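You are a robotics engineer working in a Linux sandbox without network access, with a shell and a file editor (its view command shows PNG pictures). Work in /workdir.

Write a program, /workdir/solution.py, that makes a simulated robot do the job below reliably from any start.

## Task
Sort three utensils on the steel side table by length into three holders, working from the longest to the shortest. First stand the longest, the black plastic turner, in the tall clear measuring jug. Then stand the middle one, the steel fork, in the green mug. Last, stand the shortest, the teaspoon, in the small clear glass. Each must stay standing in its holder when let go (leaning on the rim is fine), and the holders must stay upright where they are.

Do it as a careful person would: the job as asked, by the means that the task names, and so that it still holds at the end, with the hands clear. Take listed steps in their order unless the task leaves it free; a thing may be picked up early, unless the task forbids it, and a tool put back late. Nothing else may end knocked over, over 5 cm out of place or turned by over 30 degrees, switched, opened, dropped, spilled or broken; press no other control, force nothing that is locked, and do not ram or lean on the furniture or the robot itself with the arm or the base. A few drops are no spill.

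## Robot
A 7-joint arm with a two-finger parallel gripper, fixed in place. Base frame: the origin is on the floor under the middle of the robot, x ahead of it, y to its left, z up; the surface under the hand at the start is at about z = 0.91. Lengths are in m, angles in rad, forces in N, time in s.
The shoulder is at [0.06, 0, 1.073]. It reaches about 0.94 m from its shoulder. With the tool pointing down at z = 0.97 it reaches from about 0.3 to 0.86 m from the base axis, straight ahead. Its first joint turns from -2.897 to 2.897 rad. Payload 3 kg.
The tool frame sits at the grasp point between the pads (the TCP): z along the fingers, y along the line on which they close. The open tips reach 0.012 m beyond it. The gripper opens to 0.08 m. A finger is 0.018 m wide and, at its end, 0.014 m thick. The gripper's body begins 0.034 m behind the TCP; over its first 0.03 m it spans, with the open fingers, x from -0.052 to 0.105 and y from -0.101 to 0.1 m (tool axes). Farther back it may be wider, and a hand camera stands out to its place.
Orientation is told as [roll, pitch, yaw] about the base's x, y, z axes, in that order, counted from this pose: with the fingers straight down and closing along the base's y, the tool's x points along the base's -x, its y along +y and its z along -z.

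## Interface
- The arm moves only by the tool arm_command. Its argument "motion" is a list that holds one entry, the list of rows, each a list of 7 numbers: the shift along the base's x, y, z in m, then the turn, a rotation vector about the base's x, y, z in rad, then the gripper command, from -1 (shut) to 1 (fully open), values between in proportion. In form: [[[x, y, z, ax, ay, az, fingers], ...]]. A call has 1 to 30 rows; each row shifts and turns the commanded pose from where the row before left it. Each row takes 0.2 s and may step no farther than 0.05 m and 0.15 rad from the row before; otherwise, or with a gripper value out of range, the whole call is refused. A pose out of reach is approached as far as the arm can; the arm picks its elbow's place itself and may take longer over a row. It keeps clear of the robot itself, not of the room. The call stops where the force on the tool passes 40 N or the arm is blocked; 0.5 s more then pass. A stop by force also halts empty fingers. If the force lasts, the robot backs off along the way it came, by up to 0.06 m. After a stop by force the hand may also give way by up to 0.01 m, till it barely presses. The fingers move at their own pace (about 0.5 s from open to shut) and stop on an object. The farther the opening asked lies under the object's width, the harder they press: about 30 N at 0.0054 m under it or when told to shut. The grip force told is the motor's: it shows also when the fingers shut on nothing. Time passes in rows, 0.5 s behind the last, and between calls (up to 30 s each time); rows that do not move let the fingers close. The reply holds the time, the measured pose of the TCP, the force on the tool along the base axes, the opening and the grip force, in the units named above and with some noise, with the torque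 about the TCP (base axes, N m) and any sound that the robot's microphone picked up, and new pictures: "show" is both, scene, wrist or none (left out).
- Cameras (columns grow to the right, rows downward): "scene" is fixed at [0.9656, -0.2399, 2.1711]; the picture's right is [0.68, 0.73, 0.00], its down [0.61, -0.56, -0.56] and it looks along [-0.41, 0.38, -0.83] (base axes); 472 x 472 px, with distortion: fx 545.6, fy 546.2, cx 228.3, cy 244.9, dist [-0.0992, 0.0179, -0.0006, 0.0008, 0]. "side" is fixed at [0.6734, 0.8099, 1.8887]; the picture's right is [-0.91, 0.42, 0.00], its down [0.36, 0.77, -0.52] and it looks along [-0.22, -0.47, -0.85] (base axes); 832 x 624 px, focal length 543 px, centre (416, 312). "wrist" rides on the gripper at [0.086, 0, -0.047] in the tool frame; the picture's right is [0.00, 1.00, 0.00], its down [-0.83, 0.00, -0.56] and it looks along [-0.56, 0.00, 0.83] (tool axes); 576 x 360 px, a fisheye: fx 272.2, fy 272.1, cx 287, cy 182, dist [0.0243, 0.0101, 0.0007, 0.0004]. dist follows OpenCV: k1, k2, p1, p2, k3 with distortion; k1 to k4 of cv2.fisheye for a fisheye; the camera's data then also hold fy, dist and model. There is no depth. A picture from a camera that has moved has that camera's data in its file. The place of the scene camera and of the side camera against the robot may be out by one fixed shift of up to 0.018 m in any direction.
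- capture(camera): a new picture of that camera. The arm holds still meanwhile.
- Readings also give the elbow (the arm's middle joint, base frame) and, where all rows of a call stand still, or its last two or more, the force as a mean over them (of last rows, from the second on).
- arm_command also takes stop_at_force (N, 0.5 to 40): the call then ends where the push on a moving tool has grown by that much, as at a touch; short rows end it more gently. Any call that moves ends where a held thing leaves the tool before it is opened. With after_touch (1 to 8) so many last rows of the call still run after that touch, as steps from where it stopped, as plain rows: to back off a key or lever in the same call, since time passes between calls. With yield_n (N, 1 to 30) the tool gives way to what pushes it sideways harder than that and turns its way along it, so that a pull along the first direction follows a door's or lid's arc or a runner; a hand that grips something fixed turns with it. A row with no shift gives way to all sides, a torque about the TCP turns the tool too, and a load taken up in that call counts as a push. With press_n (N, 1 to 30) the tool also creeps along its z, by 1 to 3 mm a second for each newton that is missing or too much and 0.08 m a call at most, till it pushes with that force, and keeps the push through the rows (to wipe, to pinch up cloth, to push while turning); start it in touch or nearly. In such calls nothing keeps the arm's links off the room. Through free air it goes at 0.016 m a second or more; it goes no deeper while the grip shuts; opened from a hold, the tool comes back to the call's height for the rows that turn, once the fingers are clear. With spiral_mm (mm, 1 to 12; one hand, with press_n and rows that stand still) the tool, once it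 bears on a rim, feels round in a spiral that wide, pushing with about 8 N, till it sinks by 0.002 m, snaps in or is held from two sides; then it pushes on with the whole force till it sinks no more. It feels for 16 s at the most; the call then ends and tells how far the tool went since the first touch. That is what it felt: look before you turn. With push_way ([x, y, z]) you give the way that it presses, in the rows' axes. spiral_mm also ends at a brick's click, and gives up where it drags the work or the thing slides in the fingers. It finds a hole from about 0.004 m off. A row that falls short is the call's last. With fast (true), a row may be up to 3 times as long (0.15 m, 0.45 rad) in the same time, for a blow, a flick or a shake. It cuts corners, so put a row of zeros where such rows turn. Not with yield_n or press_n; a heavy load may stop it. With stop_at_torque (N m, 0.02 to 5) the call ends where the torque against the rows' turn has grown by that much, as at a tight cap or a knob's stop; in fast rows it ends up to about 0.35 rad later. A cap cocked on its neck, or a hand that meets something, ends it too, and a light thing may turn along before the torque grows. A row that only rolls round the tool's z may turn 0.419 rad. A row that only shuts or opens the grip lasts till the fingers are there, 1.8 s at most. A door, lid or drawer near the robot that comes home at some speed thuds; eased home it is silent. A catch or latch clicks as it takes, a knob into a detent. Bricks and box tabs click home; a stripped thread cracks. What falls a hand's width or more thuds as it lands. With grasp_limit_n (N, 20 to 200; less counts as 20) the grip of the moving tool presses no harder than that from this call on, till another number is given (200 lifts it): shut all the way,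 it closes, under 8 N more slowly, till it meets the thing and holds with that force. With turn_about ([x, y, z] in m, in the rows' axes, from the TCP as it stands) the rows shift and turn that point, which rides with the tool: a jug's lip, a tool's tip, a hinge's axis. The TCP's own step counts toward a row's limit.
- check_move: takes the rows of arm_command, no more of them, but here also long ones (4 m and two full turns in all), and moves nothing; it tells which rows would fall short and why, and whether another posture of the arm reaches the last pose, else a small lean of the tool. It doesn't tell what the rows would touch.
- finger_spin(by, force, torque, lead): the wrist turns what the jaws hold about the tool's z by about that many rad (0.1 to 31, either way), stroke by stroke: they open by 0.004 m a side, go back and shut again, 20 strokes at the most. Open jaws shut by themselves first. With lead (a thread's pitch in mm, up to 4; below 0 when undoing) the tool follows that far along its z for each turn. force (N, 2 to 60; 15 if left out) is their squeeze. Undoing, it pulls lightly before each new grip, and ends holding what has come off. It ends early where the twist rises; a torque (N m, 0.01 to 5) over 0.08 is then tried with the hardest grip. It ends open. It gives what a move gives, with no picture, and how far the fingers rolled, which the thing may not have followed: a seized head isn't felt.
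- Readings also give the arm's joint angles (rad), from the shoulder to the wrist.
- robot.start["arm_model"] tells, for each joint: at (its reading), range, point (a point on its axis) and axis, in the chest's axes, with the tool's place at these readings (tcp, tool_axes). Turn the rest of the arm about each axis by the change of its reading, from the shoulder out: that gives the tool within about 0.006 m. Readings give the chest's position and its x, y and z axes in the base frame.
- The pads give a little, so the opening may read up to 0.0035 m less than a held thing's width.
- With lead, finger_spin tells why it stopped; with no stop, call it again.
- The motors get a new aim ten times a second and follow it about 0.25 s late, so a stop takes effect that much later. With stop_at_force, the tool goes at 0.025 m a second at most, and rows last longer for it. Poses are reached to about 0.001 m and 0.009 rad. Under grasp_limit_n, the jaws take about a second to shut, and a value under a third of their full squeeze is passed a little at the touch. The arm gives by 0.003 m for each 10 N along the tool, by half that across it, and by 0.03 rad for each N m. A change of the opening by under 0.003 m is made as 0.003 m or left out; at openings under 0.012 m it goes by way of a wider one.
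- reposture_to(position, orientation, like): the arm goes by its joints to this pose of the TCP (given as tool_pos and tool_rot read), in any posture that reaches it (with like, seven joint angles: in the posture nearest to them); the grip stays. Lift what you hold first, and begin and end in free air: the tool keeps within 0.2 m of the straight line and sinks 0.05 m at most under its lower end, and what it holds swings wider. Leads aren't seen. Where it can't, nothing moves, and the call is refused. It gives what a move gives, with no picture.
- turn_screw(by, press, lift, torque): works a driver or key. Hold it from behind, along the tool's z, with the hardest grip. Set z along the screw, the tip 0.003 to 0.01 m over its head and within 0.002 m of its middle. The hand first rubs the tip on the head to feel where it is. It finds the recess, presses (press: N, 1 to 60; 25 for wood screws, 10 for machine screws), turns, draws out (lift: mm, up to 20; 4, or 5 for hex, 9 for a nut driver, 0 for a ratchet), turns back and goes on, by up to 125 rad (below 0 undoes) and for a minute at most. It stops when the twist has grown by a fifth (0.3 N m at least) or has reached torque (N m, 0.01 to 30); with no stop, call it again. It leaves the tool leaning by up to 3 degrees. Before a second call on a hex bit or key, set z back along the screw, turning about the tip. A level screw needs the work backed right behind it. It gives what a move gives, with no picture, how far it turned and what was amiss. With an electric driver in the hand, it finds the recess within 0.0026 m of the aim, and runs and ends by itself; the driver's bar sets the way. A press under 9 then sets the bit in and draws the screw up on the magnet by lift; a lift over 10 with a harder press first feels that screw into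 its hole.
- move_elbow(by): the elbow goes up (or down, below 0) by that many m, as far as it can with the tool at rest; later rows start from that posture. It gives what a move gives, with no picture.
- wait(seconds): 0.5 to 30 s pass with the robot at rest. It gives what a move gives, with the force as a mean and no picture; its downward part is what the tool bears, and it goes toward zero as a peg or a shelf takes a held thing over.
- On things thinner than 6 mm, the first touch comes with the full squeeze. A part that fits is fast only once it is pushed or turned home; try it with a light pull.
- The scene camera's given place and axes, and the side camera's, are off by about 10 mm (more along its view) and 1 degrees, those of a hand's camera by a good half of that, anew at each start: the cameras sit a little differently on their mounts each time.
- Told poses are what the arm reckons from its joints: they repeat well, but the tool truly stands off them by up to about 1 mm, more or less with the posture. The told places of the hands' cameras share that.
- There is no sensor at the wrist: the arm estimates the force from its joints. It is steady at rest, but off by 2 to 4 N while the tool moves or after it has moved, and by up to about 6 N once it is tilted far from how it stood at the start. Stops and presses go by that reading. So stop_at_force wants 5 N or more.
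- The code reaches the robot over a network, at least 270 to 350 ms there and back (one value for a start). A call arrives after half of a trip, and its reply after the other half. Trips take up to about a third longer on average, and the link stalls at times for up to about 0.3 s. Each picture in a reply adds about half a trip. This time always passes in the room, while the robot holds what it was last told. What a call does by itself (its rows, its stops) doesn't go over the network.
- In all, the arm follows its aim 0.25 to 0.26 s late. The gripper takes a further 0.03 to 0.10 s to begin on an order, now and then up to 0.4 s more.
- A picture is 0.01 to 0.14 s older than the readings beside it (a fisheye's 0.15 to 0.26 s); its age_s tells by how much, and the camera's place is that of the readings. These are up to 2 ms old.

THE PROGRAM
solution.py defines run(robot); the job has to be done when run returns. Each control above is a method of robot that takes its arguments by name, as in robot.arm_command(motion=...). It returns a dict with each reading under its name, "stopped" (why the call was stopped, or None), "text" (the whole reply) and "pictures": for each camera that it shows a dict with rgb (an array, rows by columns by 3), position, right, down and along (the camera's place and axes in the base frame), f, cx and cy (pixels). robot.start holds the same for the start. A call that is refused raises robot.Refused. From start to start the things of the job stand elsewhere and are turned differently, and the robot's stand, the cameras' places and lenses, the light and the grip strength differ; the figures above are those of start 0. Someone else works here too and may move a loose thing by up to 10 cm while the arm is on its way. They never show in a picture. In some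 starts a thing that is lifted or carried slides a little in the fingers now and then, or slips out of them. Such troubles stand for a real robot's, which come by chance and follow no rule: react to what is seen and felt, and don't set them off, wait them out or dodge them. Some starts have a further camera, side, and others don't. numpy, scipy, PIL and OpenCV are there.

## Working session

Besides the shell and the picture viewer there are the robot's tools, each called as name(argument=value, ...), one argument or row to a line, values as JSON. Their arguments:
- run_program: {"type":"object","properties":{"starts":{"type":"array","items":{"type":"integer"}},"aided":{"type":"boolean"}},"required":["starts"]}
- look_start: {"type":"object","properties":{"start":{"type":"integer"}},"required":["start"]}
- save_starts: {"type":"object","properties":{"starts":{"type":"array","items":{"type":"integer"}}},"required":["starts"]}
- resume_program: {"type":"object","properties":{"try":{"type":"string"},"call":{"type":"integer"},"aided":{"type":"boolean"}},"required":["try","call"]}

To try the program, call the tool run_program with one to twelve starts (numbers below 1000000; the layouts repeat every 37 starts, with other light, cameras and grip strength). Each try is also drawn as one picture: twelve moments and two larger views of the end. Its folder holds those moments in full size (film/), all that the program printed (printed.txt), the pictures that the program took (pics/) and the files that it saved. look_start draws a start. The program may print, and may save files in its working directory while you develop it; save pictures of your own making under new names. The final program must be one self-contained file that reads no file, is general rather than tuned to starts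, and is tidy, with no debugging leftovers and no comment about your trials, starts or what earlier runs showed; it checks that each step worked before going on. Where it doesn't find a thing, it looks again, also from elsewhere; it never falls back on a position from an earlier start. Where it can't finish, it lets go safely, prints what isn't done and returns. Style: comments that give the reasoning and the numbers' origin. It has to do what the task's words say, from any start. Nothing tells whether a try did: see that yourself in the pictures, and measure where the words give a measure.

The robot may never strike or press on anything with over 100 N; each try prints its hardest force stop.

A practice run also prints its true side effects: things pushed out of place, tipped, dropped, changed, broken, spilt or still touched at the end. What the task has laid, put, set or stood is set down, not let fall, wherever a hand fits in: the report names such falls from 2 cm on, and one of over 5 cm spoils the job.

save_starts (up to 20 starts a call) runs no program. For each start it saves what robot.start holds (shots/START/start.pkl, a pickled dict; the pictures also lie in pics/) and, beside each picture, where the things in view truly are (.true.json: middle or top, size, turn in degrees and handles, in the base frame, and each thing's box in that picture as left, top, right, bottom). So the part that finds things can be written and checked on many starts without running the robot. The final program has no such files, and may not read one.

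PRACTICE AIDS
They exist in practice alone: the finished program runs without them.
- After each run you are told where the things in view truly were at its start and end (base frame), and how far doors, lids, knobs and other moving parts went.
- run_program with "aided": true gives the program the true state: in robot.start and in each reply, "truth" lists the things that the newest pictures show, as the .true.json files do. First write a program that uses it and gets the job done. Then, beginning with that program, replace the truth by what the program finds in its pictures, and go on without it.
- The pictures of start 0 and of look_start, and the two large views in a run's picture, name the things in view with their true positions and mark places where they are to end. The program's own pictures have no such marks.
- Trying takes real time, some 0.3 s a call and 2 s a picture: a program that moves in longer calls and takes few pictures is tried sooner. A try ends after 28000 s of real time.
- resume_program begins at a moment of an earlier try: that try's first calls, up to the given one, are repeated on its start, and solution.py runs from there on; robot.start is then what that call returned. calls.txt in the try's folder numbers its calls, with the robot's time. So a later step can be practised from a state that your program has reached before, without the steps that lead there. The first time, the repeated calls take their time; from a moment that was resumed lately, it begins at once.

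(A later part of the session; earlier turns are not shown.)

```bash
cd /workdir; ls; wc solution.py; python -m py_compile solution.py && echo ok; grep -n "debug\|truth\|open(" solution.py | head
```

```text
__pycache__
dev
pics
runs
shots
solution.py
src
src_019
start0
 1653 11095 88118 solution.py
ok
```

```bash
cd /workdir; sed -n 1,420p solution.py
```

```text
"""Stand the turner in the jug, the fork in the mug and the teaspoon in the glass.

A survey with the hand's camera finds every thing by matching its outline, and the same
outlines correct the cameras' mounts.  Each utensil is taken by its handle with the hand
leaning 35 degrees, so that a quarter turn hangs it head down with the hand still above the
holder's rim.  Head down keeps its weight inside the holder.  Where that grip is out of reach
or hemmed in, the utensil is first laid on a free spot of the table.

Poses are 4 x 4 matrices in the base frame; lengths are in m and angles in rad.
"""
import contextlib
import copy
import itertools
from dataclasses import dataclass

import cv2
import numpy as np
from scipy import fft
from scipy.optimize import least_squares
from scipy.spatial.transform import Rotation

TABLE = 0.91  # height of the table top, from the robot's description
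UP = np.array([0.0, 0.0, 1.0])
DEG = np.pi / 180


class Trouble(Exception):
    """A step did not work; the message tells what was seen or felt."""


class NoWay(Trouble):
    """The arm has not moved, because no route to its goal is clear."""


# ---------------------------------------------------------------- poses

def pose(shift=(0, 0, 0), turn=(0, 0, 0)):
    """The pose that turns by a rotation vector and then shifts; stacks of either give a stack."""
    shift, turn = np.broadcast_arrays(np.array(shift, float), np.array(turn, float))
    matrix = np.tile(np.eye(4), (*shift.shape[:-1], 1, 1))
    matrix[..., :3, :3] = Rotation.from_rotvec(turn.reshape(-1, 3).copy()).as_matrix().reshape(*shift.shape, 3)
    matrix[..., :3, 3] = shift
    return matrix


def about(axis, angle):
    """The turn, or the stack of turns, about "x", "y" or "z"."""
    return pose(turn=np.multiply.outer(angle, np.eye(3)["xyz".index(axis)]))


def combinations(*choices):
    """One array for each list of choices, which together run through every combination."""
    return np.array(list(itertools.product(*choices)), float).T


def apply(poses, points):
    """Points (n, 3), given in one pose or in a stack of poses, in the outer frame."""
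    return points @ np.swapaxes(poses[..., :3, :3], -1, -2) + poses[..., None, :3, 3]


def turn_between(start, end):
    """The rotation vector, about the base's axes, that leads from one pose to another."""
    return Rotation.from_matrix(end[..., :3, :3] @ np.swapaxes(start[..., :3, :3], -1, -2)).as_rotvec()


def heading(angle):
    """The level unit vector at that angle from the base's x."""
    return np.stack([np.cos(angle), np.sin(angle), np.zeros_like(angle)], -1)


def bearing(vector):
    return np.arctan2(vector[..., 1], vector[..., 0])


def norm(vectors):
    return np.linalg.norm(vectors, axis=-1)


def unit(vectors):
    return vectors / (norm(vectors)[..., None] + 1e-12)


# ---------------------------------------------------------------- the things' shapes
#
# Each shape tells, in its own frame: `outline(eye)`, the strokes that show from a point;
# `levels`, its outline from above in parts of about one height; `rests` and `turns`, the ways
# in which it may be on the table; `corners`, the points that move most as it turns; and
# `solids`, the points of its convex parts.  `blocks(place)` are upright cylinders
# (x, y, radius, top) that cover it; a fifth number is the radius of a hollow in one.

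ROUND_THE_CORNERS = ((1, 1), (-1, 1), (-1, -1), (1, -1))


def table_of(text):
    """Two rows of numbers in m from pairs "a:b" in mm."""
    return np.array([pair.split(":") for pair in text.split()], float).T / 1000


def strokes(points):
    """The pieces (n, 2, 3) of a line through points."""
    return np.stack([points[:-1], points[1:]], 1)


def arc(radius, height, start=-np.pi, end=np.pi, count=36):
    return strokes(radius * heading(np.linspace(start, end, count + 1)) + height * UP)


def footed(points):
    """These points, and those on the table under them."""
    return np.vstack([points, points * [1, 1, 0]])


class Handle:
    """A cup's handle: a rod 12 mm thick along reach:height, in the plane of x and z."""

    def __init__(self, line):
        reach, height = table_of(line)
        self.line = np.column_stack([reach, np.zeros_like(reach), height])

    def outline(self, eye):
        aside = 0.006 * unit(np.cross(np.gradient(self.line, axis=0), eye - self.line))
        return np.vstack([strokes(self.line + aside), strokes(self.line - aside)])


class Round:
    """A thing that is round about an upright axis; its frame is under that axis, on the table.

    `rings` gives radius:height of its circular edges; with `wall`, the first two are the foot
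    and the rim of a straight wall.  `inside` gives radius:height of its hollow, from the floor
    up.  A handle points along x, and a spout stands out so many metres on the other side.
    """

    def __init__(self, name, rings, wall=None, inside="", handle=None, spout=0):
        self.name, self.wall, self.handle, self.spout = name, wall, handle, spout
        self.radii, self.heights = table_of(rings)
        self.top = self.heights.max()
        self.inside = table_of(inside) if inside else None
        self.rings = [arc(radius, height) for radius, height in zip(self.radii, self.heights)]
        self.levels = [ring for ring, radius in zip(self.rings, self.radii) if radius > 0.02]
        self.corners, self.rests, self.turns = np.zeros((1, 3)), [pose(TABLE * UP)], [0]
        self.solids = [footed(np.vstack(self.rings)[:, 0])] + ([handle.line] if handle else [])

    def outline(self, eye):
        if not self.wall:
            return np.vstack(self.rings)
        # The line of sight grazes the wall where the wall, drawn up to the eye's height, would.
        slope = (self.radii[1] - self.radii[0]) / (self.heights[1] - self.heights[0])
        half = np.arccos(np.clip((self.radii[0] + slope * eye[2]) / norm(eye[:2]), -1, 1))
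        ends = bearing(eye) - half, bearing(eye) + half
        foot = self.rings[0] if self.wall == "clear" else arc(self.radii[0], self.heights[0], *ends, count=16)
        sides = [strokes(np.linspace(*(self.radii[:2, None] * heading(end) + self.heights[:2, None] * UP), 11))
                 for end in ends if half > 0]
        return np.vstack([foot, *self.rings[1:], *sides])

    def blocks(self, place):
        lugs = [*(self.handle.line[:5] if self.handle else [])]
        lugs += [(0.01 - self.radii.max() - self.spout, 0, self.top - 0.004)] * bool(self.spout)
        body = [(*place[:2, 3], radius + 0.002, TABLE + top + 0.002) for radius, top in zip(self.radii, self.heights)]
        return body + [(x, y, 0.011, z + 0.006) for x, y, z in apply(place, np.reshape(lugs, (-1, 3)))]


class Dish(Round):
    """A plate whose floor, 5 mm up, slopes to the rim over the outer third; fingers can reach into it."""

    def blocks(self, place):
        hollows = self.radii[0] * np.array([0, 0.65, 0.74, 0.83, 0.92])
        return [(*place[:2, 3], self.radii[0] + 0.003, TABLE + top, hollow)
                for top, hollow in zip(np.linspace(0.005, self.top + 0.001, 5), hollows)]


class Tray:
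    """An open box with its length along x."""

    def __init__(self, name, length, width, top):
        self.name, self.half, self.top = name, np.array([length, width]) / 2, top
        self.corners = np.array([(*(self.half * signs), top) for signs in ROUND_THE_CORNERS])
        self.levels = [np.vstack([strokes(np.linspace(self.corners[k - 1], self.corners[k], 13)) for k in range(4)])]
        self.rests, self.turns = [pose(TABLE * UP)], np.arange(0, 180, 4) * DEG
        self.solids = [footed(self.levels[0][:, 0])]

    def outline(self, eye):
        return self.levels[0]

    def blocks(self, place):
        length, width = self.half
        middles = [(x, 0, 0) for x in np.linspace(width - length, length - width, 5)]
        corners = [(a * (length - 0.025), b * (width - 0.025), 0) for a in (-1, 1) for b in (-1, 1)]
        return [(x, y, radius, TABLE + self.top) for points, radius in ((middles, width + 0.004), (corners, 0.033))
                for x, y, _ in apply(place, np.array(points))]


class Utensil:
    """A bent strip; x runs from its middle to its head, and z is up as it lies face up.

    `heights` and `halves` give x:height and x:half width along it.  `holds` are the places (x)
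    where it is gripped, the best first, and `leans` the degrees at which it may be stood.
    `slits` give the start and the y of the tines' edges; `keel` is the underside of a bowl.
    """

    def __init__(self, name, heights, halves, thickness, holds, leans, slits=(), keel=()):
        self.name, self.thickness, self.holds, self.leans = name, thickness, holds, leans
        self.heights, self.halves = table_of(heights), table_of(halves)
        along = np.linspace(*self.halves[0, [0, -1]], 41)
        self.spine, self.half = self.point(along), np.interp(along, *self.halves)
        across = self.half[:, None] * [0, 1, 0]
        self.edges = np.vstack([self.spine + across, self.spine - across])
        self.tip = self.spine[-1]
        self.underside = np.vstack([self.spine, *keel])
        self.corners = self.spine[[0, -1]]
        along = np.union1d(self.halves[0], along[::2])
        side = self.point(along) + np.interp(along, *self.halves)[:, None] * [0, 1, 0]
        lines = [np.vstack([side, (side * [1, -1, 1])[::-1], side[:1]])]
        lines += [self.point(np.linspace(start, self.tip[0], 7)) + [0, sign * y, 0]
                  for start, y in slits for sign in (-1, 1)]
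        self.levels = [np.vstack([strokes(line) for line in lines])]
        self.solids = [self.edges.reshape(2, -1, 3)[:, k:k + 6].reshape(-1, 3) for k in range(0, 40, 5)]
        self.patch_points, self.patch_weights = self.patches()
        self.rests, self.turns = [self.at_rest(False), self.at_rest(True)], np.arange(0, 360, 5) * DEG

    def outline(self, eye):
        return self.levels[0]

    def patches(self):
        """Points on and round it, and rows of weights that each tell a part of it from the table nearby.

        Five parts along it are set against bands beside them, and both ends against what lies beyond.
        """
        x, y = combinations(np.arange(-0.125, 0.125, 0.003), np.arange(-0.06, 0.061, 0.002))
        aside, beyond = np.abs(y) - np.interp(x, *self.halves), np.abs(x) - self.tip[0]
        fifth = np.floor(2.5 * (x / self.tip[0] + 1))
        parts = [((fifth == k) & (aside < 0), (fifth == k) & (aside > 0.005) & (aside < 0.015)) for k in range(5)]
        parts += [((end * x > 0) & (aside < 0) & (beyond < 0) & (beyond > -0.02),
                   (end * x > 0) & (np.abs(y) < 0.005) & (beyond > 0.006) & (beyond < 0.022)) for end in (-1, 1)]
        weights = np.array([on / on.sum() - off / off.sum() for on, off in parts])
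        used = weights.any(0)
        return (self.point(x) + np.outer(y, [0, 1, 0]))[used], weights[:, used]

    def point(self, along):
        return np.stack([along, np.zeros_like(along), np.interp(along, *self.heights)], -1)

    def gripped(self, held):
        """The point of its middle line that is nearest to the TCP, given its pose in the tool's frame."""
        return self.spine[norm(apply(held, self.spine)).argmin()]

    def balls(self, place):
        """Balls of 8 mm radius over its two edges."""
        return np.array([(*point, 0.008) for point in apply(place, self.edges[::3])])

    def blocks(self, place):
        return [(x, y, half + 0.003, z + 0.004)
                for (x, y, z), half in zip(apply(place, self.spine[::2]), self.half[::2])]

    def leaning_in(self, holder):
        """Poses in a holder's frame with the head on its floor and the handle on its rim."""
        (floor_radius, rim_radius), (floor, rim) = holder.inside
        way, spin, off = combinations(np.arange(0, 360, 15) * DEG, np.array([-40, 0, 40, 140, 180, 220]) * DEG,
                                      np.array([-0.8, -0.4, 0, 0.4]) * floor_radius)
        shaft = self.tip - self.point(self.tip[0] - (rim - floor))
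        upright = about("y", np.pi / 2 + np.arctan2(shaft[2], shaft[0])) @ pose(-self.tip)
        return (about("z", way) @ pose(np.outer(off, [1, 0, 0]) + floor * UP)
                @ about("y", np.arctan2(rim_radius - 0.004 - off, rim - floor)) @ about("z", spin) @ upright)

    def at_rest(self, face_down):
        """How it lies on a level top: pitched so that its centre of mass is lowest."""
        turns = about("y", np.arange(-12, 12, 0.1) * DEG) @ about("x", np.pi * face_down)
        lowest = apply(turns, self.underside)[..., 2].min(1)
        best = np.argmin(np.average(apply(turns, self.spine)[..., 2], 1, self.half) - lowest)
        return pose((0, 0, TABLE + self.thickness / 2 - lowest[best])) @ turns[best]


# The things' own measures, read off close pictures to about a millimetre.
JUG = Round("measuring jug", "49.4:3 58.8:145", "clear", inside="47:4 56.5:145", spout=0.013,
            handle=Handle("64:134 73:135 82:134 90:131 95:120 95:105 95:90 95:75 94:60 94:45 93:30"))
MUG = Round("green mug", "37.5:4 38.9:94 35.2:94", "opaque", inside="34:7 35:95",
            handle=Handle("43:79 50:83 58:82 67:74 72:60 72:52 70:45 66:37 60:29 52:23 43:19"))
GLASS = Round("small glass", "25.8:3 31:80", "opaque", inside="23:10 29:80")
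DISH = Dish("dish", "104.6:18.4")
PAD = Round("greasing pad", "15:15 22:58 39:9 15:64", "opaque")
ROLL = Round("paper roll", "55:0 55:229 17.5:229", "opaque")
TRAY = Tray("ham tray", 0.326, 0.176, 0.065)
# The first hold leaves the fingers 15 mm or more over the rim when the head stands on the floor.
# The first lean is enough to make the utensil settle away from the hand; the second, which is
# still within what the holder allows, lifts the hand over things nearby.
TURNER = Utensil("turner", "-105:21.7 0:4.3 20:1 105:1",
                 "-105:5 -101:10.5 -95:12.3 6:10.5 10:16 20:30 28:38 40:41.5 99:41.5 103:40 105:36",
                 0.002, holds=(-0.085, -0.06, -0.035, -0.01), leans=(5, 10))
FORK = Utensil("fork", "-97.5:3.5 -85:1.7 -70:2.5 -60:3.8 -40:6.8 -20:8.8 0:10.5 15:11.5 20:11.3 30:9 40:6 "
               "50:2.8 60:1.2 70:2.2 80:7 90:14.5 97.5:21",
               "-97.5:4 -90:5.3 -70:5.1 -50:4.6 -30:3.6 -10:2.9 10:2.4 16:2.7 22:5 30:9 36:11 45:12 60:12 97.5:11",
               0.0025, holds=(-0.028, -0.01, 0.008, -0.05, -0.08, 0.048), leans=(14, 22),
               slits=[(0.0485, y) for y in (0.0018, 0.005, 0.0086)])
SPOON = Utensil("teaspoon", "-70:2 -58:1.2 -50:1.8 -40:3.2 -30:5 -20:7.2 -10:9.2 0:11.2 10:13 17:13.5 24:12.5 70:11",
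                "-70:3.5 -50:4 -20:3.2 10:2.3 24:2.5 27:7.2 33:11.5 40:13.8 47:14.5 54:13.8 61:11.5 67:7.2 70:1",
                0.002, holds=(-0.028, -0.01, 0.01, -0.045, 0.047), leans=(12, 20), keel=[(0.045, 0, 0.001)])
STEEL = (FORK, SPOON)
PAIRS = {TURNER: JUG, FORK: MUG, SPOON: GLASS}


def apart(shape, one, others):
    """How far the shape's ends lie from each other in two poses."""
    return norm(apply(one, shape.corners) - apply(others, shape.corners)).max(-1)
# ---------------------------------------------------------------- the arm's model

def row_of_balls(start, end, count, radius):
    return [(*point, radius) for point in np.linspace(start, end, count)]


# Balls (x, y, z, radius in the tool frame) that cover the hand: the spans of the robot's
# description, shared out among its parts as the hand shows in profile.
HAND_BALLS = np.array(
    row_of_balls((0, -0.082, -0.057), (0, 0.082, -0.057), 9, 0.024)        # palm
    + row_of_balls((0, -0.076, -0.086), (0, 0.076, -0.086), 5, 0.034)      # back of the hand
    + row_of_balls((-0.039, -0.012, -0.056), (-0.039, 0.012, -0.056), 2, 0.018)  # box on its side
    + row_of_balls((0.093, -0.006, -0.062), (0.093, 0.006, -0.062), 2, 0.022)    # camera
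    + row_of_balls((0.07, 0, -0.08), (0.045, 0, -0.092), 2, 0.012)         # camera's stalk
    + [(0, 0, -0.135, 0.072), (0, 0, -0.2, 0.058), (0, 0, -0.25, 0.055)])  # last link


MAST = (-0.17, 0.16, 0.04, 3.0)  # the pole on the robot's own stand: x, y, radius, top


def finger_balls(opening):
    """Balls over both fingers, which are 18 mm wide and 14 mm thick at the tip."""
    return np.array([(0, side * (opening / 2 + out), z, radius) for side in (-1, 1)
                     for out, z, radius in ((0.007, 0.003, 0.011), (0.014, -0.019, 0.015))])


class Arm:
    """Kinematics from robot.start["arm_model"], for many postures at once."""

    def __init__(self, start):
        model, chest = start["arm_model"], np.array(start["chest position"])
        self.home = np.array(model["at"])
        self.low, self.high = np.array(model["range"]).T
        self.points = np.array(model["point"]) + chest
        self.axes = unit(np.array(model["axis"]))
        self.shoulder = self.points[0]
        self.tool = pose(model["tcp"] + chest,
                         Rotation.from_matrix(np.array(model["tool_axes"]).T).as_rotvec())

    def forward(self, joints):
        """The tool's poses, and a point and the axis of each joint."""
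        link = np.tile(np.eye(4), (len(joints), 1, 1))
        points, axes = [], []
        for point, axis, angle in zip(self.points, self.axes, (joints - self.home).T):
            points.append(link[:, :3, :3] @ point + link[:, :3, 3])
            axes.append(link[:, :3, :3] @ axis)
            cross, angle = np.cross(np.eye(3), axis), angle[:, None, None]
            link[:, :3, :3] = link[:, :3, :3] @ (np.eye(3) + np.sin(angle) * cross
                                                 + (1 - np.cos(angle)) * (cross @ cross))
            link[:, :3, 3] = points[-1] - link[:, :3, :3] @ point
        return link @ self.tool, np.stack(points, 1), np.stack(axes, 1)

    def solve(self, goals, joints, settle=0):
        """Damped least squares from these postures; gives the postures and their misses.

        For `settle` further rounds the spare freedom eases the joints off their ends and keeps
        the elbow up.  Without it the steps are the shortest, as are the robot's own in a row.
        """
        for step in range(settle + 15):
            tools, points, axes = self.forward(joints)
            # A turn of 1 rad counts as 0.3 m.
            miss = np.hstack([goals[..., :3, 3] - tools[:, :3, 3], 0.3 * turn_between(tools, goals)])
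            columns = np.concatenate([np.cross(axes, tools[:, None, :3, 3] - points), 0.3 * axes], 2)
            rows = columns.transpose(0, 2, 1)
            ease = np.zeros_like(joints)
            if step < settle:
                ease = np.clip(joints, self.low + 0.4, self.high - 0.4) - joints
                ease[:, 2] -= 0.1 * joints[:, 2]
            change = ease + (columns @ np.linalg.solve(rows @ columns + 2e-4 * np.eye(6),
                                                       miss[..., None] - rows @ ease[..., None]))[..., 0]
            change /= np.maximum(1, np.abs(change).max(1, keepdims=True) / 0.35)
            joints = np.clip(joints + change, self.low + 0.04, self.high - 0.04)
        return joints, norm(miss)

    def bend(self, joints, points):
        """The nearest postures that have the TCP at these points, however the tool turns."""
        for _ in range(8):
            tools, pivots, axes = self.forward(joints)
            columns = np.cross(axes, tools[:, None, :3, 3] - pivots)
            change = (columns @ np.linalg.solve(columns.transpose(0, 2, 1) @ columns + 1e-3 * np.eye(3),
                                                (points - tools[:, :3, 3])[..., None]))[..., 0]
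            joints = np.clip(joints + np.clip(change, -0.3, 0.3), self.low + 0.04, self.high - 0.04)
            joints[:, 3] = np.maximum(joints[:, 3], 0.56)
        return joints

    def seeds(self, goals):
        """Eight postures for each goal to search from, spread over the wrist's two rolls."""
        wrists = [(-1.4, -2.6), (-1.4, -0.5), (-1.4, 1.2), (0, -3), (0, -1.5), (0, 0), (1.4, -2), (1.4, 0.5)]
        joints = np.tile([[0, 0.3, 0, 1.7, five, 1.2, seven] for five, seven in wrists], (len(goals), 1, 1))
        joints[:, :, 0] = bearing(goals[:, :3, 3] - self.shoulder)[:, None]
        return joints

    def overreach(self, tools):
        """A guess at the elbow's strain from the wrist's distance alone; infinite out of reach."""
        # The wrist lies 0.2075 m behind the TCP and 0.088 m off the tool's axis, to any side;
        # the straight arm holds it 0.719 m from the shoulder.
        shoulder = apply(np.linalg.inv(tools), self.shoulder[None])[..., 0, :]
        distance = np.hypot(norm(shoulder[..., :2]) - 0.088, shoulder[..., 2] + 0.2075)
        return np.where(distance > 0.719, np.inf, np.clip((distance - 0.70) / 0.01, 0, None))

    def strain(self, joints):
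        """0 for an easy posture; it grows near the joints' ends and with a straight elbow or wrist."""
        to_end = np.minimum(joints - self.low, self.high - joints)
        # The elbow is straight at 0.47 rad, where the arm cannot follow a row outward, and the
        # wrist at 0, where its two rolls line up and would have to spin.  Turned past 1.9 rad,
        # the shoulder could take the hand behind the mast, from where no route leads back.
        short = np.column_stack([0.3 - to_end, 0.85 - joints[:, 3], 0.45 - joints[:, 5], np.abs(joints[:, 4]) - 2.2])
        return np.where((joints[:, 3] > 0.56) & (joints[:, 5] > 0.15) & (np.abs(joints[:, 0]) < 1.9),
                        6 * np.clip(short, 0, None).sum(1) + 0.3 * np.abs(joints[:, 2]), np.inf)

    def clearance(self, joints, obstacles, opening, load):
        """The least gap from hand, arm and load (balls in the tool frame) to anything else."""
        tools, points, axes = self.forward(joints)
        elbow, wrist = points[:, 3], points[:, 5]
        # Wrist and forearm are about 0.11 m thick, and bulge along the sixth axis.
        links = np.stack([wrist, wrist + 0.055 * axes[:, 5], wrist - 0.055 * axes[:, 5]]
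                         + [wrist + share * (elbow - wrist) for share in (0.25, 0.5, 0.75, 1)], 1)
        obstacles = [*obstacles, MAST]
        gap = np.minimum(hand_clearance(tools, obstacles, opening, load),
```

run_program(
  starts=[200,201,202,203,204,205,206,207,208,209,210,211],
)

```text
start 200: the program ran to its end; ended at 409 s after 164 calls; force stops 0; side effects: none; picture: runs/022_start200/film.png
truly, at the start (base frame, m): black turner middle [0.435, 0.122, 0.932], turned -129.0 degrees; measuring jug middle [0.466, -0.405, 0.982], turned -142.0 degrees; fork middle [0.759, -0.149, 0.921], turned -93.0 degrees; tea mug middle [0.545, -0.086, 0.957], turned 126.0 degrees; teaspoon middle [0.645, 0.094, 0.917], turned 123.0 degrees; small glass middle [0.881, -0.108, 0.95], turned -167.0 degrees
truly, at the end (base frame, m): black turner middle [0.469, -0.428, 1.015], turned -105.0 degrees; measuring jug middle [0.466, -0.405, 0.982], turned -142.0 degrees; fork middle [0.536, -0.083, 0.998], turned -44.0 degrees; tea mug middle [0.545, -0.086, 0.957], turned 126.0 degrees; teaspoon middle [0.895, -0.12, 0.975], turned 139.0 degrees; small glass middle [0.881, -0.108, 0.95], turned -167.0 degrees; kitchen roll middle [0.85, -0.539, 1.025], turned 90.0 degrees
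The turner stands in the measuring jug.
The fork stands in the green mug.
The teaspoon stands in the small glass.

start 201: the program ran to its end; ended at 406 s after 174 calls; force stops 0; side effects: none; picture: runs/022_start201/film.png
truly, at the start (base frame, m): black turner middle [0.116, 0.358, 0.932], turned -85.0 degrees; measuring jug middle [0.603, 0.075, 0.982], turned -60.0 degrees; fork middle [0.622, 0.361, 0.921], turned 129.0 degrees; tea mug middle [0.365, 0.301, 0.957], turned 174.0 degrees; teaspoon middle [0.464, 0.396, 0.917], turned -10.0 degrees; small glass middle [0.192, 0.535, 0.95], turned -55.0 degrees
truly, at the end (base frame, m): black turner middle [0.616, 0.077, 1.009], turned -27.0 degrees; measuring jug middle [0.603, 0.075, 0.982], turned -59.0 degrees; fork middle [0.36, 0.286, 0.998], turned 30.0 degrees; tea mug middle [0.365, 0.301, 0.957], turned 174.0 degrees; teaspoon middle [0.18, 0.55, 0.975], turned -49.0 degrees; small glass middle [0.191, 0.535, 0.95], turned -55.0 degrees; white dish middle [0.101, 0.407, 0.921], turned 135.0 degrees; cured ham slice middle [-0.019, 0.567, 0.953], its own corners [[-0.001, 0.608, 0.953], [-0.06, 0.55, 0.951], [-0.038, 0.523, 0.957], [0.024, 0.583, 0.955]], 64% lying open; ham slice middle [0.008, 0.659, 0.958], its own corners [[0.049, 0.637, 0.952], [-0.025, 0.693, 0.95], [-0.028, 0.688, 0.953], [0.057, 0.633, 0.955]], 28% lying open; ham slice middle [0.043, 0.706, 0.956], its own corners [[0.079, 0.69, 0.956], [0.013, 0.737, 0.954], [-0.004, 0.713, 0.958], [0.055, 0.665, 0.953]], 30% lying open; ham slice middle [0.036, 0.691, 0.95], its own corners [[0.093, 0.687, 0.95], [0.03, 0.748, 0.95], [-0.024, 0.714, 0.95], [0.046, 0.633, 0.95]], 100% lying open; ham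 slice middle [-0.034, 0.627, 0.95], its own corners [[0.026, 0.61, 0.95], [-0.04, 0.684, 0.95], [-0.091, 0.649, 0.95], [-0.029, 0.568, 0.95]], 100% lying open; drain shelf middle [-0.033, 0.626, 0.931], turned 133.0 degrees; ham slice middle [-0.062, 0.612, 0.961], its own corners [[-0.045, 0.615, 0.976], [-0.069, 0.639, 0.964], [-0.085, 0.594, 0.966], [-0.05, 0.596, 0.969]], 46% lying open; ham slice middle [-0.059, 0.633, 0.959], its own corners [[-0.046, 0.621, 0.981], [-0.067, 0.637, 0.974], [-0.087, 0.621, 0.954], [-0.039, 0.609, 0.957]], 35% lying open; ham pan middle [-0.033, 0.626, 0.943], turned 133.0 degrees
The turner stands in the measuring jug.
The fork stands in the green mug.
The teaspoon stands in the small glass.

start 202: the program ran to its end; ended at 355 s after 154 calls; force stops 0; side effects: none; picture: runs/022_start202/film.png
truly, at the start (base frame, m): black turner middle [0.186, 0.288, 0.932], turned -85.0 degrees; measuring jug middle [0.654, -0.155, 0.982], turned -109.0 degrees; fork middle [0.763, 0.159, 0.921], turned -132.0 degrees; tea mug middle [0.435, 0.07, 0.957], turned 100.0 degrees; teaspoon middle [0.662, 0.369, 0.917], turned -131.0 degrees; small glass middle [0.452, 0.487, 0.95], turned -162.0 degrees
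truly, at the end (base frame, m): black turner middle [0.681, -0.164, 1.014], turned -45.0 degrees; measuring jug middle [0.653, -0.154, 0.982], turned -109.0 degrees; fork middle [0.412, 0.053, 0.997], turned 0.0 degrees; tea mug middle [0.435, 0.07, 0.957], turned 100.0 degrees; teaspoon middle [0.434, 0.491, 0.975], turned -12.0 degrees; small glass middle [0.452, 0.487, 0.95], turned -162.0 degrees; greasing pad middle [0.368, 0.721, 0.942], turned 135.0 degrees; white dish middle [0.172, 0.337, 0.921], turned 135.0 degrees
The turner stands in the measuring jug.
The fork stands in the green mug.
The teaspoon stands in the small glass.

start 203: the program ran to its end; ended at 469 s after 200 calls; force stops 0; side effects: none; picture: runs/022_start203/film.png
truly, at the start (base frame, m): black turner middle [0.186, 0.358, 0.932], turned -85.0 degrees; measuring jug middle [0.642, -0.027, 0.982], turned 20.0 degrees; fork middle [0.542, 0.235, 0.921], turned 30.0 degrees; tea mug middle [0.437, 0.41, 0.957], turned 87.0 degrees; teaspoon middle [0.45, 0.762, 0.917], turned 41.0 degrees; small glass middle [0.721, 0.534, 0.95], turned -57.0 degrees; cured ham slice middle [0.052, 0.567, 0.953], its own corners [[0.07, 0.608, 0.953], [0.01, 0.55, 0.951], [0.033, 0.523, 0.957], [0.095, 0.583, 0.955]], 64% lying open; white dish middle [0.172, 0.407, 0.921], turned 135.0 degrees; cured ham slice middle [-0.027, 0.53, 0.958], its own corners [[-0.002, 0.533, 0.951], [-0.035, 0.554, 0.951], [-0.042, 0.536, 0.973], [-0.018, 0.523, 0.972]], 38% lying open; ham slice middle [0.009, 0.612, 0.961], its own corners [[0.026, 0.615, 0.976], [0.002, 0.639, 0.964], [-0.014, 0.594, 0.966], [0.021, 0.596, 0.969]], 46% lying open; ham slice middle [0.079, 0.659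, 0.958], its own corners [[0.12, 0.637, 0.952], [0.046, 0.693, 0.95], [0.043, 0.688, 0.953], [0.128, 0.633, 0.955]], 28% lying open; cured ham slice middle [-0.032, 0.558, 0.96], its own corners [[0.0, 0.546, 0.966], [-0.044, 0.582, 0.968], [-0.064, 0.546, 0.958], [-0.037, 0.537, 0.975]], 54% lying open; ham slice middle [0.037, 0.627, 0.95], its own corners [[0.097, 0.61, 0.95], [0.031, 0.684, 0.95], [-0.02, 0.649, 0.95], [0.042, 0.568, 0.95]], 100% lying open; cured ham slice middle [-0.013, 0.591, 0.956], its own corners [[0.023, 0.577, 0.954], [-0.015, 0.612, 0.966], [-0.046, 0.592, 0.953], [-0.015, 0.582, 0.968]], 37% lying open; ham slice middle [0.012, 0.633, 0.959], its own corners [[0.025, 0.621, 0.981], [0.003, 0.637, 0.974], [-0.017, 0.621, 0.954], [0.032, 0.609, 0.957]], 35% lying open; drain shelf middle [0.037, 0.626, 0.931], turned 133.0 degrees
truly, at the end (base frame, m): black turner middle [0.645, -0.049, 1.009], turned -43.0 degrees; measuring jug middle [0.642, -0.028, 0.982], turned 20.0 degrees; fork middle [0.436, 0.419, 0.998], turned -88.0 degrees; tea mug middle [0.437, 0.41, 0.957], turned 87.0 degrees; teaspoon middle [0.739, 0.535, 0.975], turned -178.0 degrees; small glass middle [0.721, 0.534, 0.95], turned -57.0 degrees; kitchen roll middle [0.999, 0.292, 1.025], turned 135.0 degrees
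truly, parts that move: pail handle turns from 0 (shut) to 190 (open) degrees: -0 at the start, -0 to -0 on the way, -0 at the end
Trouble: the fork is not where it was.
The turner stands in the measuring jug.
The fork stands in the green mug.
The teaspoon stands in the small glass.

start 204: the program ran to its end; ended at 574 s after 256 calls; force stops 0; side effects: none; picture: runs/022_start204/film.png
truly, at the start (base frame, m): black turner middle [0.186, 0.358, 0.932], turned -85.0 degrees; measuring jug middle [0.689, -0.088, 0.982], turned 172.0 degrees; fork middle [0.674, 0.292, 0.921], turned 175.0 degrees; tea mug middle [0.468, 0.282, 0.957], turned -122.0 degrees; teaspoon middle [0.325, 0.623, 0.917], turned 87.0 degrees; small glass middle [0.558, 0.578, 0.95], turned 137.0 degrees; cured ham slice middle [0.052, 0.567, 0.953], its own corners [[0.07, 0.608, 0.953], [0.01, 0.55, 0.951], [0.033, 0.523, 0.957], [0.095, 0.583, 0.955]], 64% lying open; white dish middle [0.172, 0.407, 0.921], turned 135.0 degrees; cured ham slice middle [-0.027, 0.53, 0.958], its own corners [[-0.002, 0.533, 0.951], [-0.035, 0.554, 0.951], [-0.042, 0.536, 0.973], [-0.018, 0.523, 0.972]], 38% lying open; ham slice middle [0.009, 0.612, 0.961], its own corners [[0.026, 0.615, 0.976], [0.002, 0.639, 0.964], [-0.014, 0.594, 0.966], [0.021, 0.596, 0.969]], 46% lying open; cured ham slice middle [-0.032, 0.558, 0.96], its own corners [[0.0, 0.546, 0.966], [-0.044, 0.582, 0.968], [-0.064, 0.546, 0.958], [-0.037, 0.537, 0.975]], 54% lying open; ham slice middle [0.079, 0.659, 0.958], its own corners [[0.12, 0.637, 0.952], [0.046, 0.693, 0.95], [0.043, 0.688, 0.953], [0.128, 0.633, 0.955]], 28% lying open; cured ham slice middle [-0.013, 0.591, 0.956], its own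 corners [[0.023, 0.577, 0.954], [-0.015, 0.612, 0.966], [-0.046, 0.592, 0.953], [-0.015, 0.582, 0.968]], 37% lying open; ham slice middle [0.037, 0.627, 0.95], its own corners [[0.097, 0.61, 0.95], [0.031, 0.684, 0.95], [-0.02, 0.649, 0.95], [0.042, 0.568, 0.95]], 100% lying open; ham slice middle [0.012, 0.633, 0.959], its own corners [[0.025, 0.621, 0.981], [0.003, 0.637, 0.974], [-0.017, 0.621, 0.954], [0.032, 0.609, 0.957]], 35% lying open; drain shelf middle [0.037, 0.626, 0.931], turned 133.0 degrees
truly, at the end (base frame, m): black turner middle [0.723, -0.109, 1.01], turned -49.0 degrees; measuring jug middle [0.69, -0.088, 0.982], turned 172.0 degrees; fork middle [0.455, 0.285, 0.998], turned 30.0 degrees; tea mug middle [0.469, 0.282, 0.957], turned -122.0 degrees; teaspoon middle [0.555, 0.595, 0.976], turned -83.0 degrees; small glass middle [0.558, 0.578, 0.95], turned 137.0 degrees; greasing pad middle [0.368, 0.792, 0.942], turned 135.0 degrees
truly, parts that move: pail handle turns from 0 (shut) to 190 (open) degrees: -0 at the start, -0 to -0 on the way, -0 at the end
Trouble: the utensil slipped out of the fingers.
Trouble: the utensil slipped out of the fingers.
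Trouble: the utensil slipped out of the fingers.
Trouble: the utensil slipped out of the fingers.
Trouble: the utensil slipped out of the fingers.
The turner stands in the measuring jug.
The fork stands in the green mug.
The teaspoon stands in the small glass.

start 205: the program ran to its end; ended at 390 s after 157 calls; force stops 0; side effects: none; picture: runs/022_start205/film.png
truly, at the start (base frame, m): black turner middle [0.222, 0.323, 0.932], turned -85.0 degrees; measuring jug middle [0.717, 0.046, 0.982], turned 170.0 degrees; fork middle [0.789, 0.403, 0.921], turned 28.0 degrees; tea mug middle [0.394, 0.139, 0.957], turned -21.0 degrees; teaspoon middle [0.615, 0.276, 0.917], turned 147.0 degrees; small glass middle [0.484, 0.445, 0.95], turned 64.0 degrees; white dish middle [0.207, 0.372, 0.921], turned 135.0 degrees
truly, at the end (base frame, m): black turner middle [0.749, 0.06, 1.009], turned 45.0 degrees; measuring jug middle [0.718, 0.046, 0.982], turned 170.0 degrees; fork middle [0.354, 0.132, 0.997], turned 30.0 degrees; tea mug middle [0.394, 0.139, 0.957], turned -21.0 degrees; teaspoon middle [0.469, 0.456, 0.975], turned -35.0 degrees; small glass middle [0.484, 0.445, 0.95], turned 64.0 degrees; greasing pad middle [0.403, 0.757, 0.942], turned 135.0 degrees; white dish middle [0.207, 0.372, 0.921], turned 135.0 degrees
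The turner stands in the measuring jug.
The fork stands in the green mug.
The teaspoon stands in the small glass.

start 206: the program ran to its end; ended at 369 s after 154 calls; force stops 0; side effects: none; picture: runs/022_start206/film.png
truly, at the start (base frame, m): black turner middle [0.151, 0.394, 0.932], turned -85.0 degrees; measuring jug middle [0.464, 0.003, 0.982], turned 122.0 degrees; fork middle [0.609, 0.203, 0.921], turned 173.0 degrees; tea mug middle [0.419, 0.301, 0.957], turned -26.0 degrees; teaspoon middle [0.419, 0.499, 0.917], turned 63.0 degrees; small glass middle [0.573, 0.457, 0.95], turned 63.0 degrees; white dish middle [0.136, 0.443, 0.921], turned 135.0 degrees; cured ham slice middle [0.016, 0.603, 0.953], its own corners [[0.035, 0.643, 0.953], [-0.025, 0.586, 0.951], [-0.002, 0.559, 0.957], [0.059, 0.618, 0.955]], 64% lying open
truly, at the end (base frame, m): black turner middle [0.495, -0.017, 1.01], turned -17.0 degrees; measuring jug middle [0.464, 0.003, 0.982], turned 122.0 degrees; fork middle [0.378, 0.3, 0.998], turned 16.0 degrees; tea mug middle [0.419, 0.3, 0.957], turned -26.0 degrees; teaspoon middle [0.573, 0.475, 0.975], turned -91.0 degrees; small glass middle [0.573, 0.457, 0.95], turned 63.0 degrees
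The turner stands in the measuring jug.
The fork stands in the green mug.
The teaspoon stands in the small glass.

start 207: the program ran to its end; ended at 361 s after 142 calls; force stops 0; side effects: none; picture: runs/022_start207/film.png
truly, at the start (base frame, m): black turner middle [0.222, 0.394, 0.932], turned -85.0 degrees; measuring jug middle [0.595, 0.013, 0.982], turned 73.0 degrees; fork middle [0.494, 0.314, 0.921], turned 110.0 degrees; tea mug middle [0.709, 0.226, 0.957], turned 34.0 degrees; teaspoon middle [0.361, 0.67, 0.917], turned -62.0 degrees; small glass middle [0.551, 0.668, 0.95], turned -49.0 degrees
truly, at the end (base frame, m): black turner middle [0.607, -0.02, 1.009], turned -50.0 degrees; measuring jug middle [0.596, 0.013, 0.982], turned 72.0 degrees; fork middle [0.717, 0.204, 0.998], turned 149.0 degrees; tea mug middle [0.708, 0.226, 0.957], turned 34.0 degrees; teaspoon middle [0.545, 0.685, 0.975], turned -71.0 degrees; small glass middle [0.551, 0.668, 0.95], turned -49.0 degrees; greasing pad middle [0.403, 0.827, 0.942], turned 135.0 degrees
truly, parts that move: pail handle turns from 0 (shut) to 190 (open) degrees: -0 at the start, -0 to -0 on the way, -0 at the end
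The turner stands in the measuring jug.
The fork stands in the green mug.
The teaspoon stands in the small glass.

start 208: the program ran to its end; ended at 419 s after 180 calls; force stops 0; side effects: none; picture: runs/022_start208/film.png
truly, at the start (base frame, m): black turner middle [0.186, 0.288, 0.932], turned -85.0 degrees; measuring jug middle [0.559, -0.022, 0.982], turned 149.0 degrees; fork middle [0.75, 0.266, 0.921], turned 64.0 degrees; tea mug middle [0.461, 0.197, 0.957], turned 64.0 degrees; teaspoon middle [0.448, 0.417, 0.917], turned -84.0 degrees; small glass middle [0.52, 0.511, 0.95], turned 147.0 degrees; cured ham slice middle [0.052, 0.497, 0.953], its own corners [[0.07, 0.537, 0.953], [0.01, 0.479, 0.951], [0.033, 0.453, 0.957], [0.095, 0.512, 0.955]], 64% lying open
truly, at the end (base frame, m): black turner middle [0.578, -0.053, 1.009], turned -76.0 degrees; measuring jug middle [0.56, -0.023, 0.982], turned 149.0 degrees; fork middle [0.478, 0.174, 0.998], turned 163.0 degrees; tea mug middle [0.46, 0.197, 0.957], turned 64.0 degrees; teaspoon middle [0.515, 0.529, 0.975], turned -76.0 degrees; small glass middle [0.52, 0.512, 0.95], turned 147.0 degrees; greasing pad middle [0.368, 0.721, 0.942], turned 135.0 degrees
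Trouble: the teaspoon is not where it was.
The turner stands in the measuring jug.
The fork stands in the green mug.
The teaspoon stands in the small glass.

start 209: the program ran to its end; ended at 373 s after 155 calls; force stops 0; side effects: none; picture: runs/022_start209/film.png
truly, at the start (base frame, m): black turner middle [0.186, 0.429, 0.932], turned -85.0 degrees; measuring jug middle [0.502, 0.164, 0.982], turned -139.0 degrees; fork middle [0.696, 0.284, 0.921], turned -59.0 degrees; tea mug middle [0.449, 0.344, 0.957], turned -26.0 degrees; teaspoon middle [0.564, 0.499, 0.917], turned 178.0 degrees; small glass middle [0.238, 0.653, 0.95], turned -83.0 degrees
truly, at the end (base frame, m): black turner middle [0.536, 0.166, 1.009], turned -17.0 degrees; measuring jug middle [0.503, 0.163, 0.982], turned -139.0 degrees; fork middle [0.41, 0.338, 0.998], turned 32.0 degrees; tea mug middle [0.449, 0.344, 0.957], turned -26.0 degrees; teaspoon middle [0.22, 0.653, 0.975], turned -3.0 degrees; small glass middle [0.238, 0.653, 0.95], turned -83.0 degrees; ham slice middle [0.079, 0.73, 0.958], its own corners [[0.12, 0.707, 0.952], [0.046, 0.764, 0.95], [0.043, 0.759, 0.953], [0.128, 0.703, 0.955]], 28% lying open; ham slice middle [0.114, 0.776, 0.956], its own corners [[0.149, 0.761, 0.956], [0.084, 0.808, 0.954], [0.067, 0.784, 0.958], [0.126, 0.736, 0.953]], 30% lying open; ham slice middle [0.107, 0.761, 0.95], its own corners [[0.164, 0.757, 0.95], [0.1, 0.819, 0.95], [0.047, 0.785, 0.95], [0.116, 0.704, 0.95]], 100% lying open; cured ham slice middle [0.052, 0.638, 0.953], its own corners [[0.07, 0.678, 0.953], [0.01, 0.621, 0.951], [0.033, 0.594, 0.957], [0.095, 0.654, 0.955]], 64% lying open; ham slice middle [0.037, 0.698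, 0.95], its own corners [[0.097, 0.681, 0.95], [0.031, 0.755, 0.95], [-0.02, 0.719, 0.95], [0.042, 0.639, 0.95]], 100% lying open; drain shelf middle [0.037, 0.697, 0.931], turned 133.0 degrees; ham slice middle [0.009, 0.683, 0.961], its own corners [[0.026, 0.686, 0.976], [0.002, 0.709, 0.964], [-0.014, 0.664, 0.966], [0.021, 0.667, 0.969]], 46% lying open; ham slice middle [0.012, 0.704, 0.959], its own corners [[0.025, 0.691, 0.981], [0.003, 0.708, 0.974], [-0.017, 0.692, 0.954], [0.032, 0.68, 0.957]], 35% lying open; white dish middle [0.172, 0.478, 0.921], turned 135.0 degrees; ham pan middle [0.037, 0.697, 0.943], turned 133.0 degrees
The turner stands in the measuring jug.
The fork stands in the green mug.
The teaspoon stands in the small glass.

start 210: the program ran to its end; ended at 499 s after 214 calls; force stops 0; side effects: none; picture: runs/022_start210/film.png
truly, at the start (base frame, m): black turner middle [0.186, 0.358, 0.932], turned -85.0 degrees; measuring jug middle [0.866, 0.134, 0.982], turned 3.0 degrees; fork middle [0.518, 0.548, 0.921], turned -116.0 degrees; tea mug middle [0.481, 0.266, 0.957], turned -149.0 degrees; teaspoon middle [0.682, 0.459, 0.917], turned -117.0 degrees; small glass middle [0.39, 0.415, 0.95], turned 146.0 degrees
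truly, at the end (base frame, m): black turner middle [0.882, 0.124, 1.014], turned -17.0 degrees; measuring jug middle [0.865, 0.134, 0.982], turned 3.0 degrees; fork middle [0.472, 0.267, 0.998], turned 18.0 degrees; tea mug middle [0.481, 0.267, 0.957], turned -149.0 degrees; teaspoon middle [0.377, 0.402, 0.975], turned 47.0 degrees; small glass middle [0.39, 0.415, 0.95], turned 146.0 degrees; white dish middle [0.172, 0.407, 0.921], turned 135.0 degrees
Trouble: the utensil slipped out of the fingers.
Trouble: the utensil slipped out of the fingers.
The turner stands in the measuring jug.
The fork stands in the green mug.
The teaspoon stands in the small glass.

start 211: the program ran to its end; ended at 397 s after 167 calls; force stops 0; side effects: none; picture: runs/022_start211/film.png
truly, at the start (base frame, m): black turner middle [0.186, 0.358, 0.932], turned -85.0 degrees; measuring jug middle [0.567, 0.131, 0.982], turned 15.0 degrees; fork middle [0.725, 0.402, 0.921], turned -23.0 degrees; tea mug middle [0.466, 0.347, 0.957], turned 45.0 degrees; teaspoon middle [0.26, 0.61, 0.917], turned -138.0 degrees; small glass middle [0.567, 0.495, 0.95], turned -90.0 degrees
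truly, at the end (base frame, m): black turner middle [0.565, 0.148, 1.009], turned 59.0 degrees; measuring jug middle [0.567, 0.131, 0.982], turned 15.0 degrees; fork middle [0.426, 0.335, 0.998], turned 4.0 degrees; tea mug middle [0.466, 0.347, 0.957], turned 45.0 degrees; teaspoon middle [0.553, 0.507, 0.975], turned -43.0 degrees; small glass middle [0.567, 0.495, 0.95], turned -90.0 degrees; kitchen roll middle [0.88, 0.251, 1.025], turned 135.0 degrees
The turner stands in the measuring jug.
The fork stands in the green mug.
The teaspoon stands in the small glass.
```

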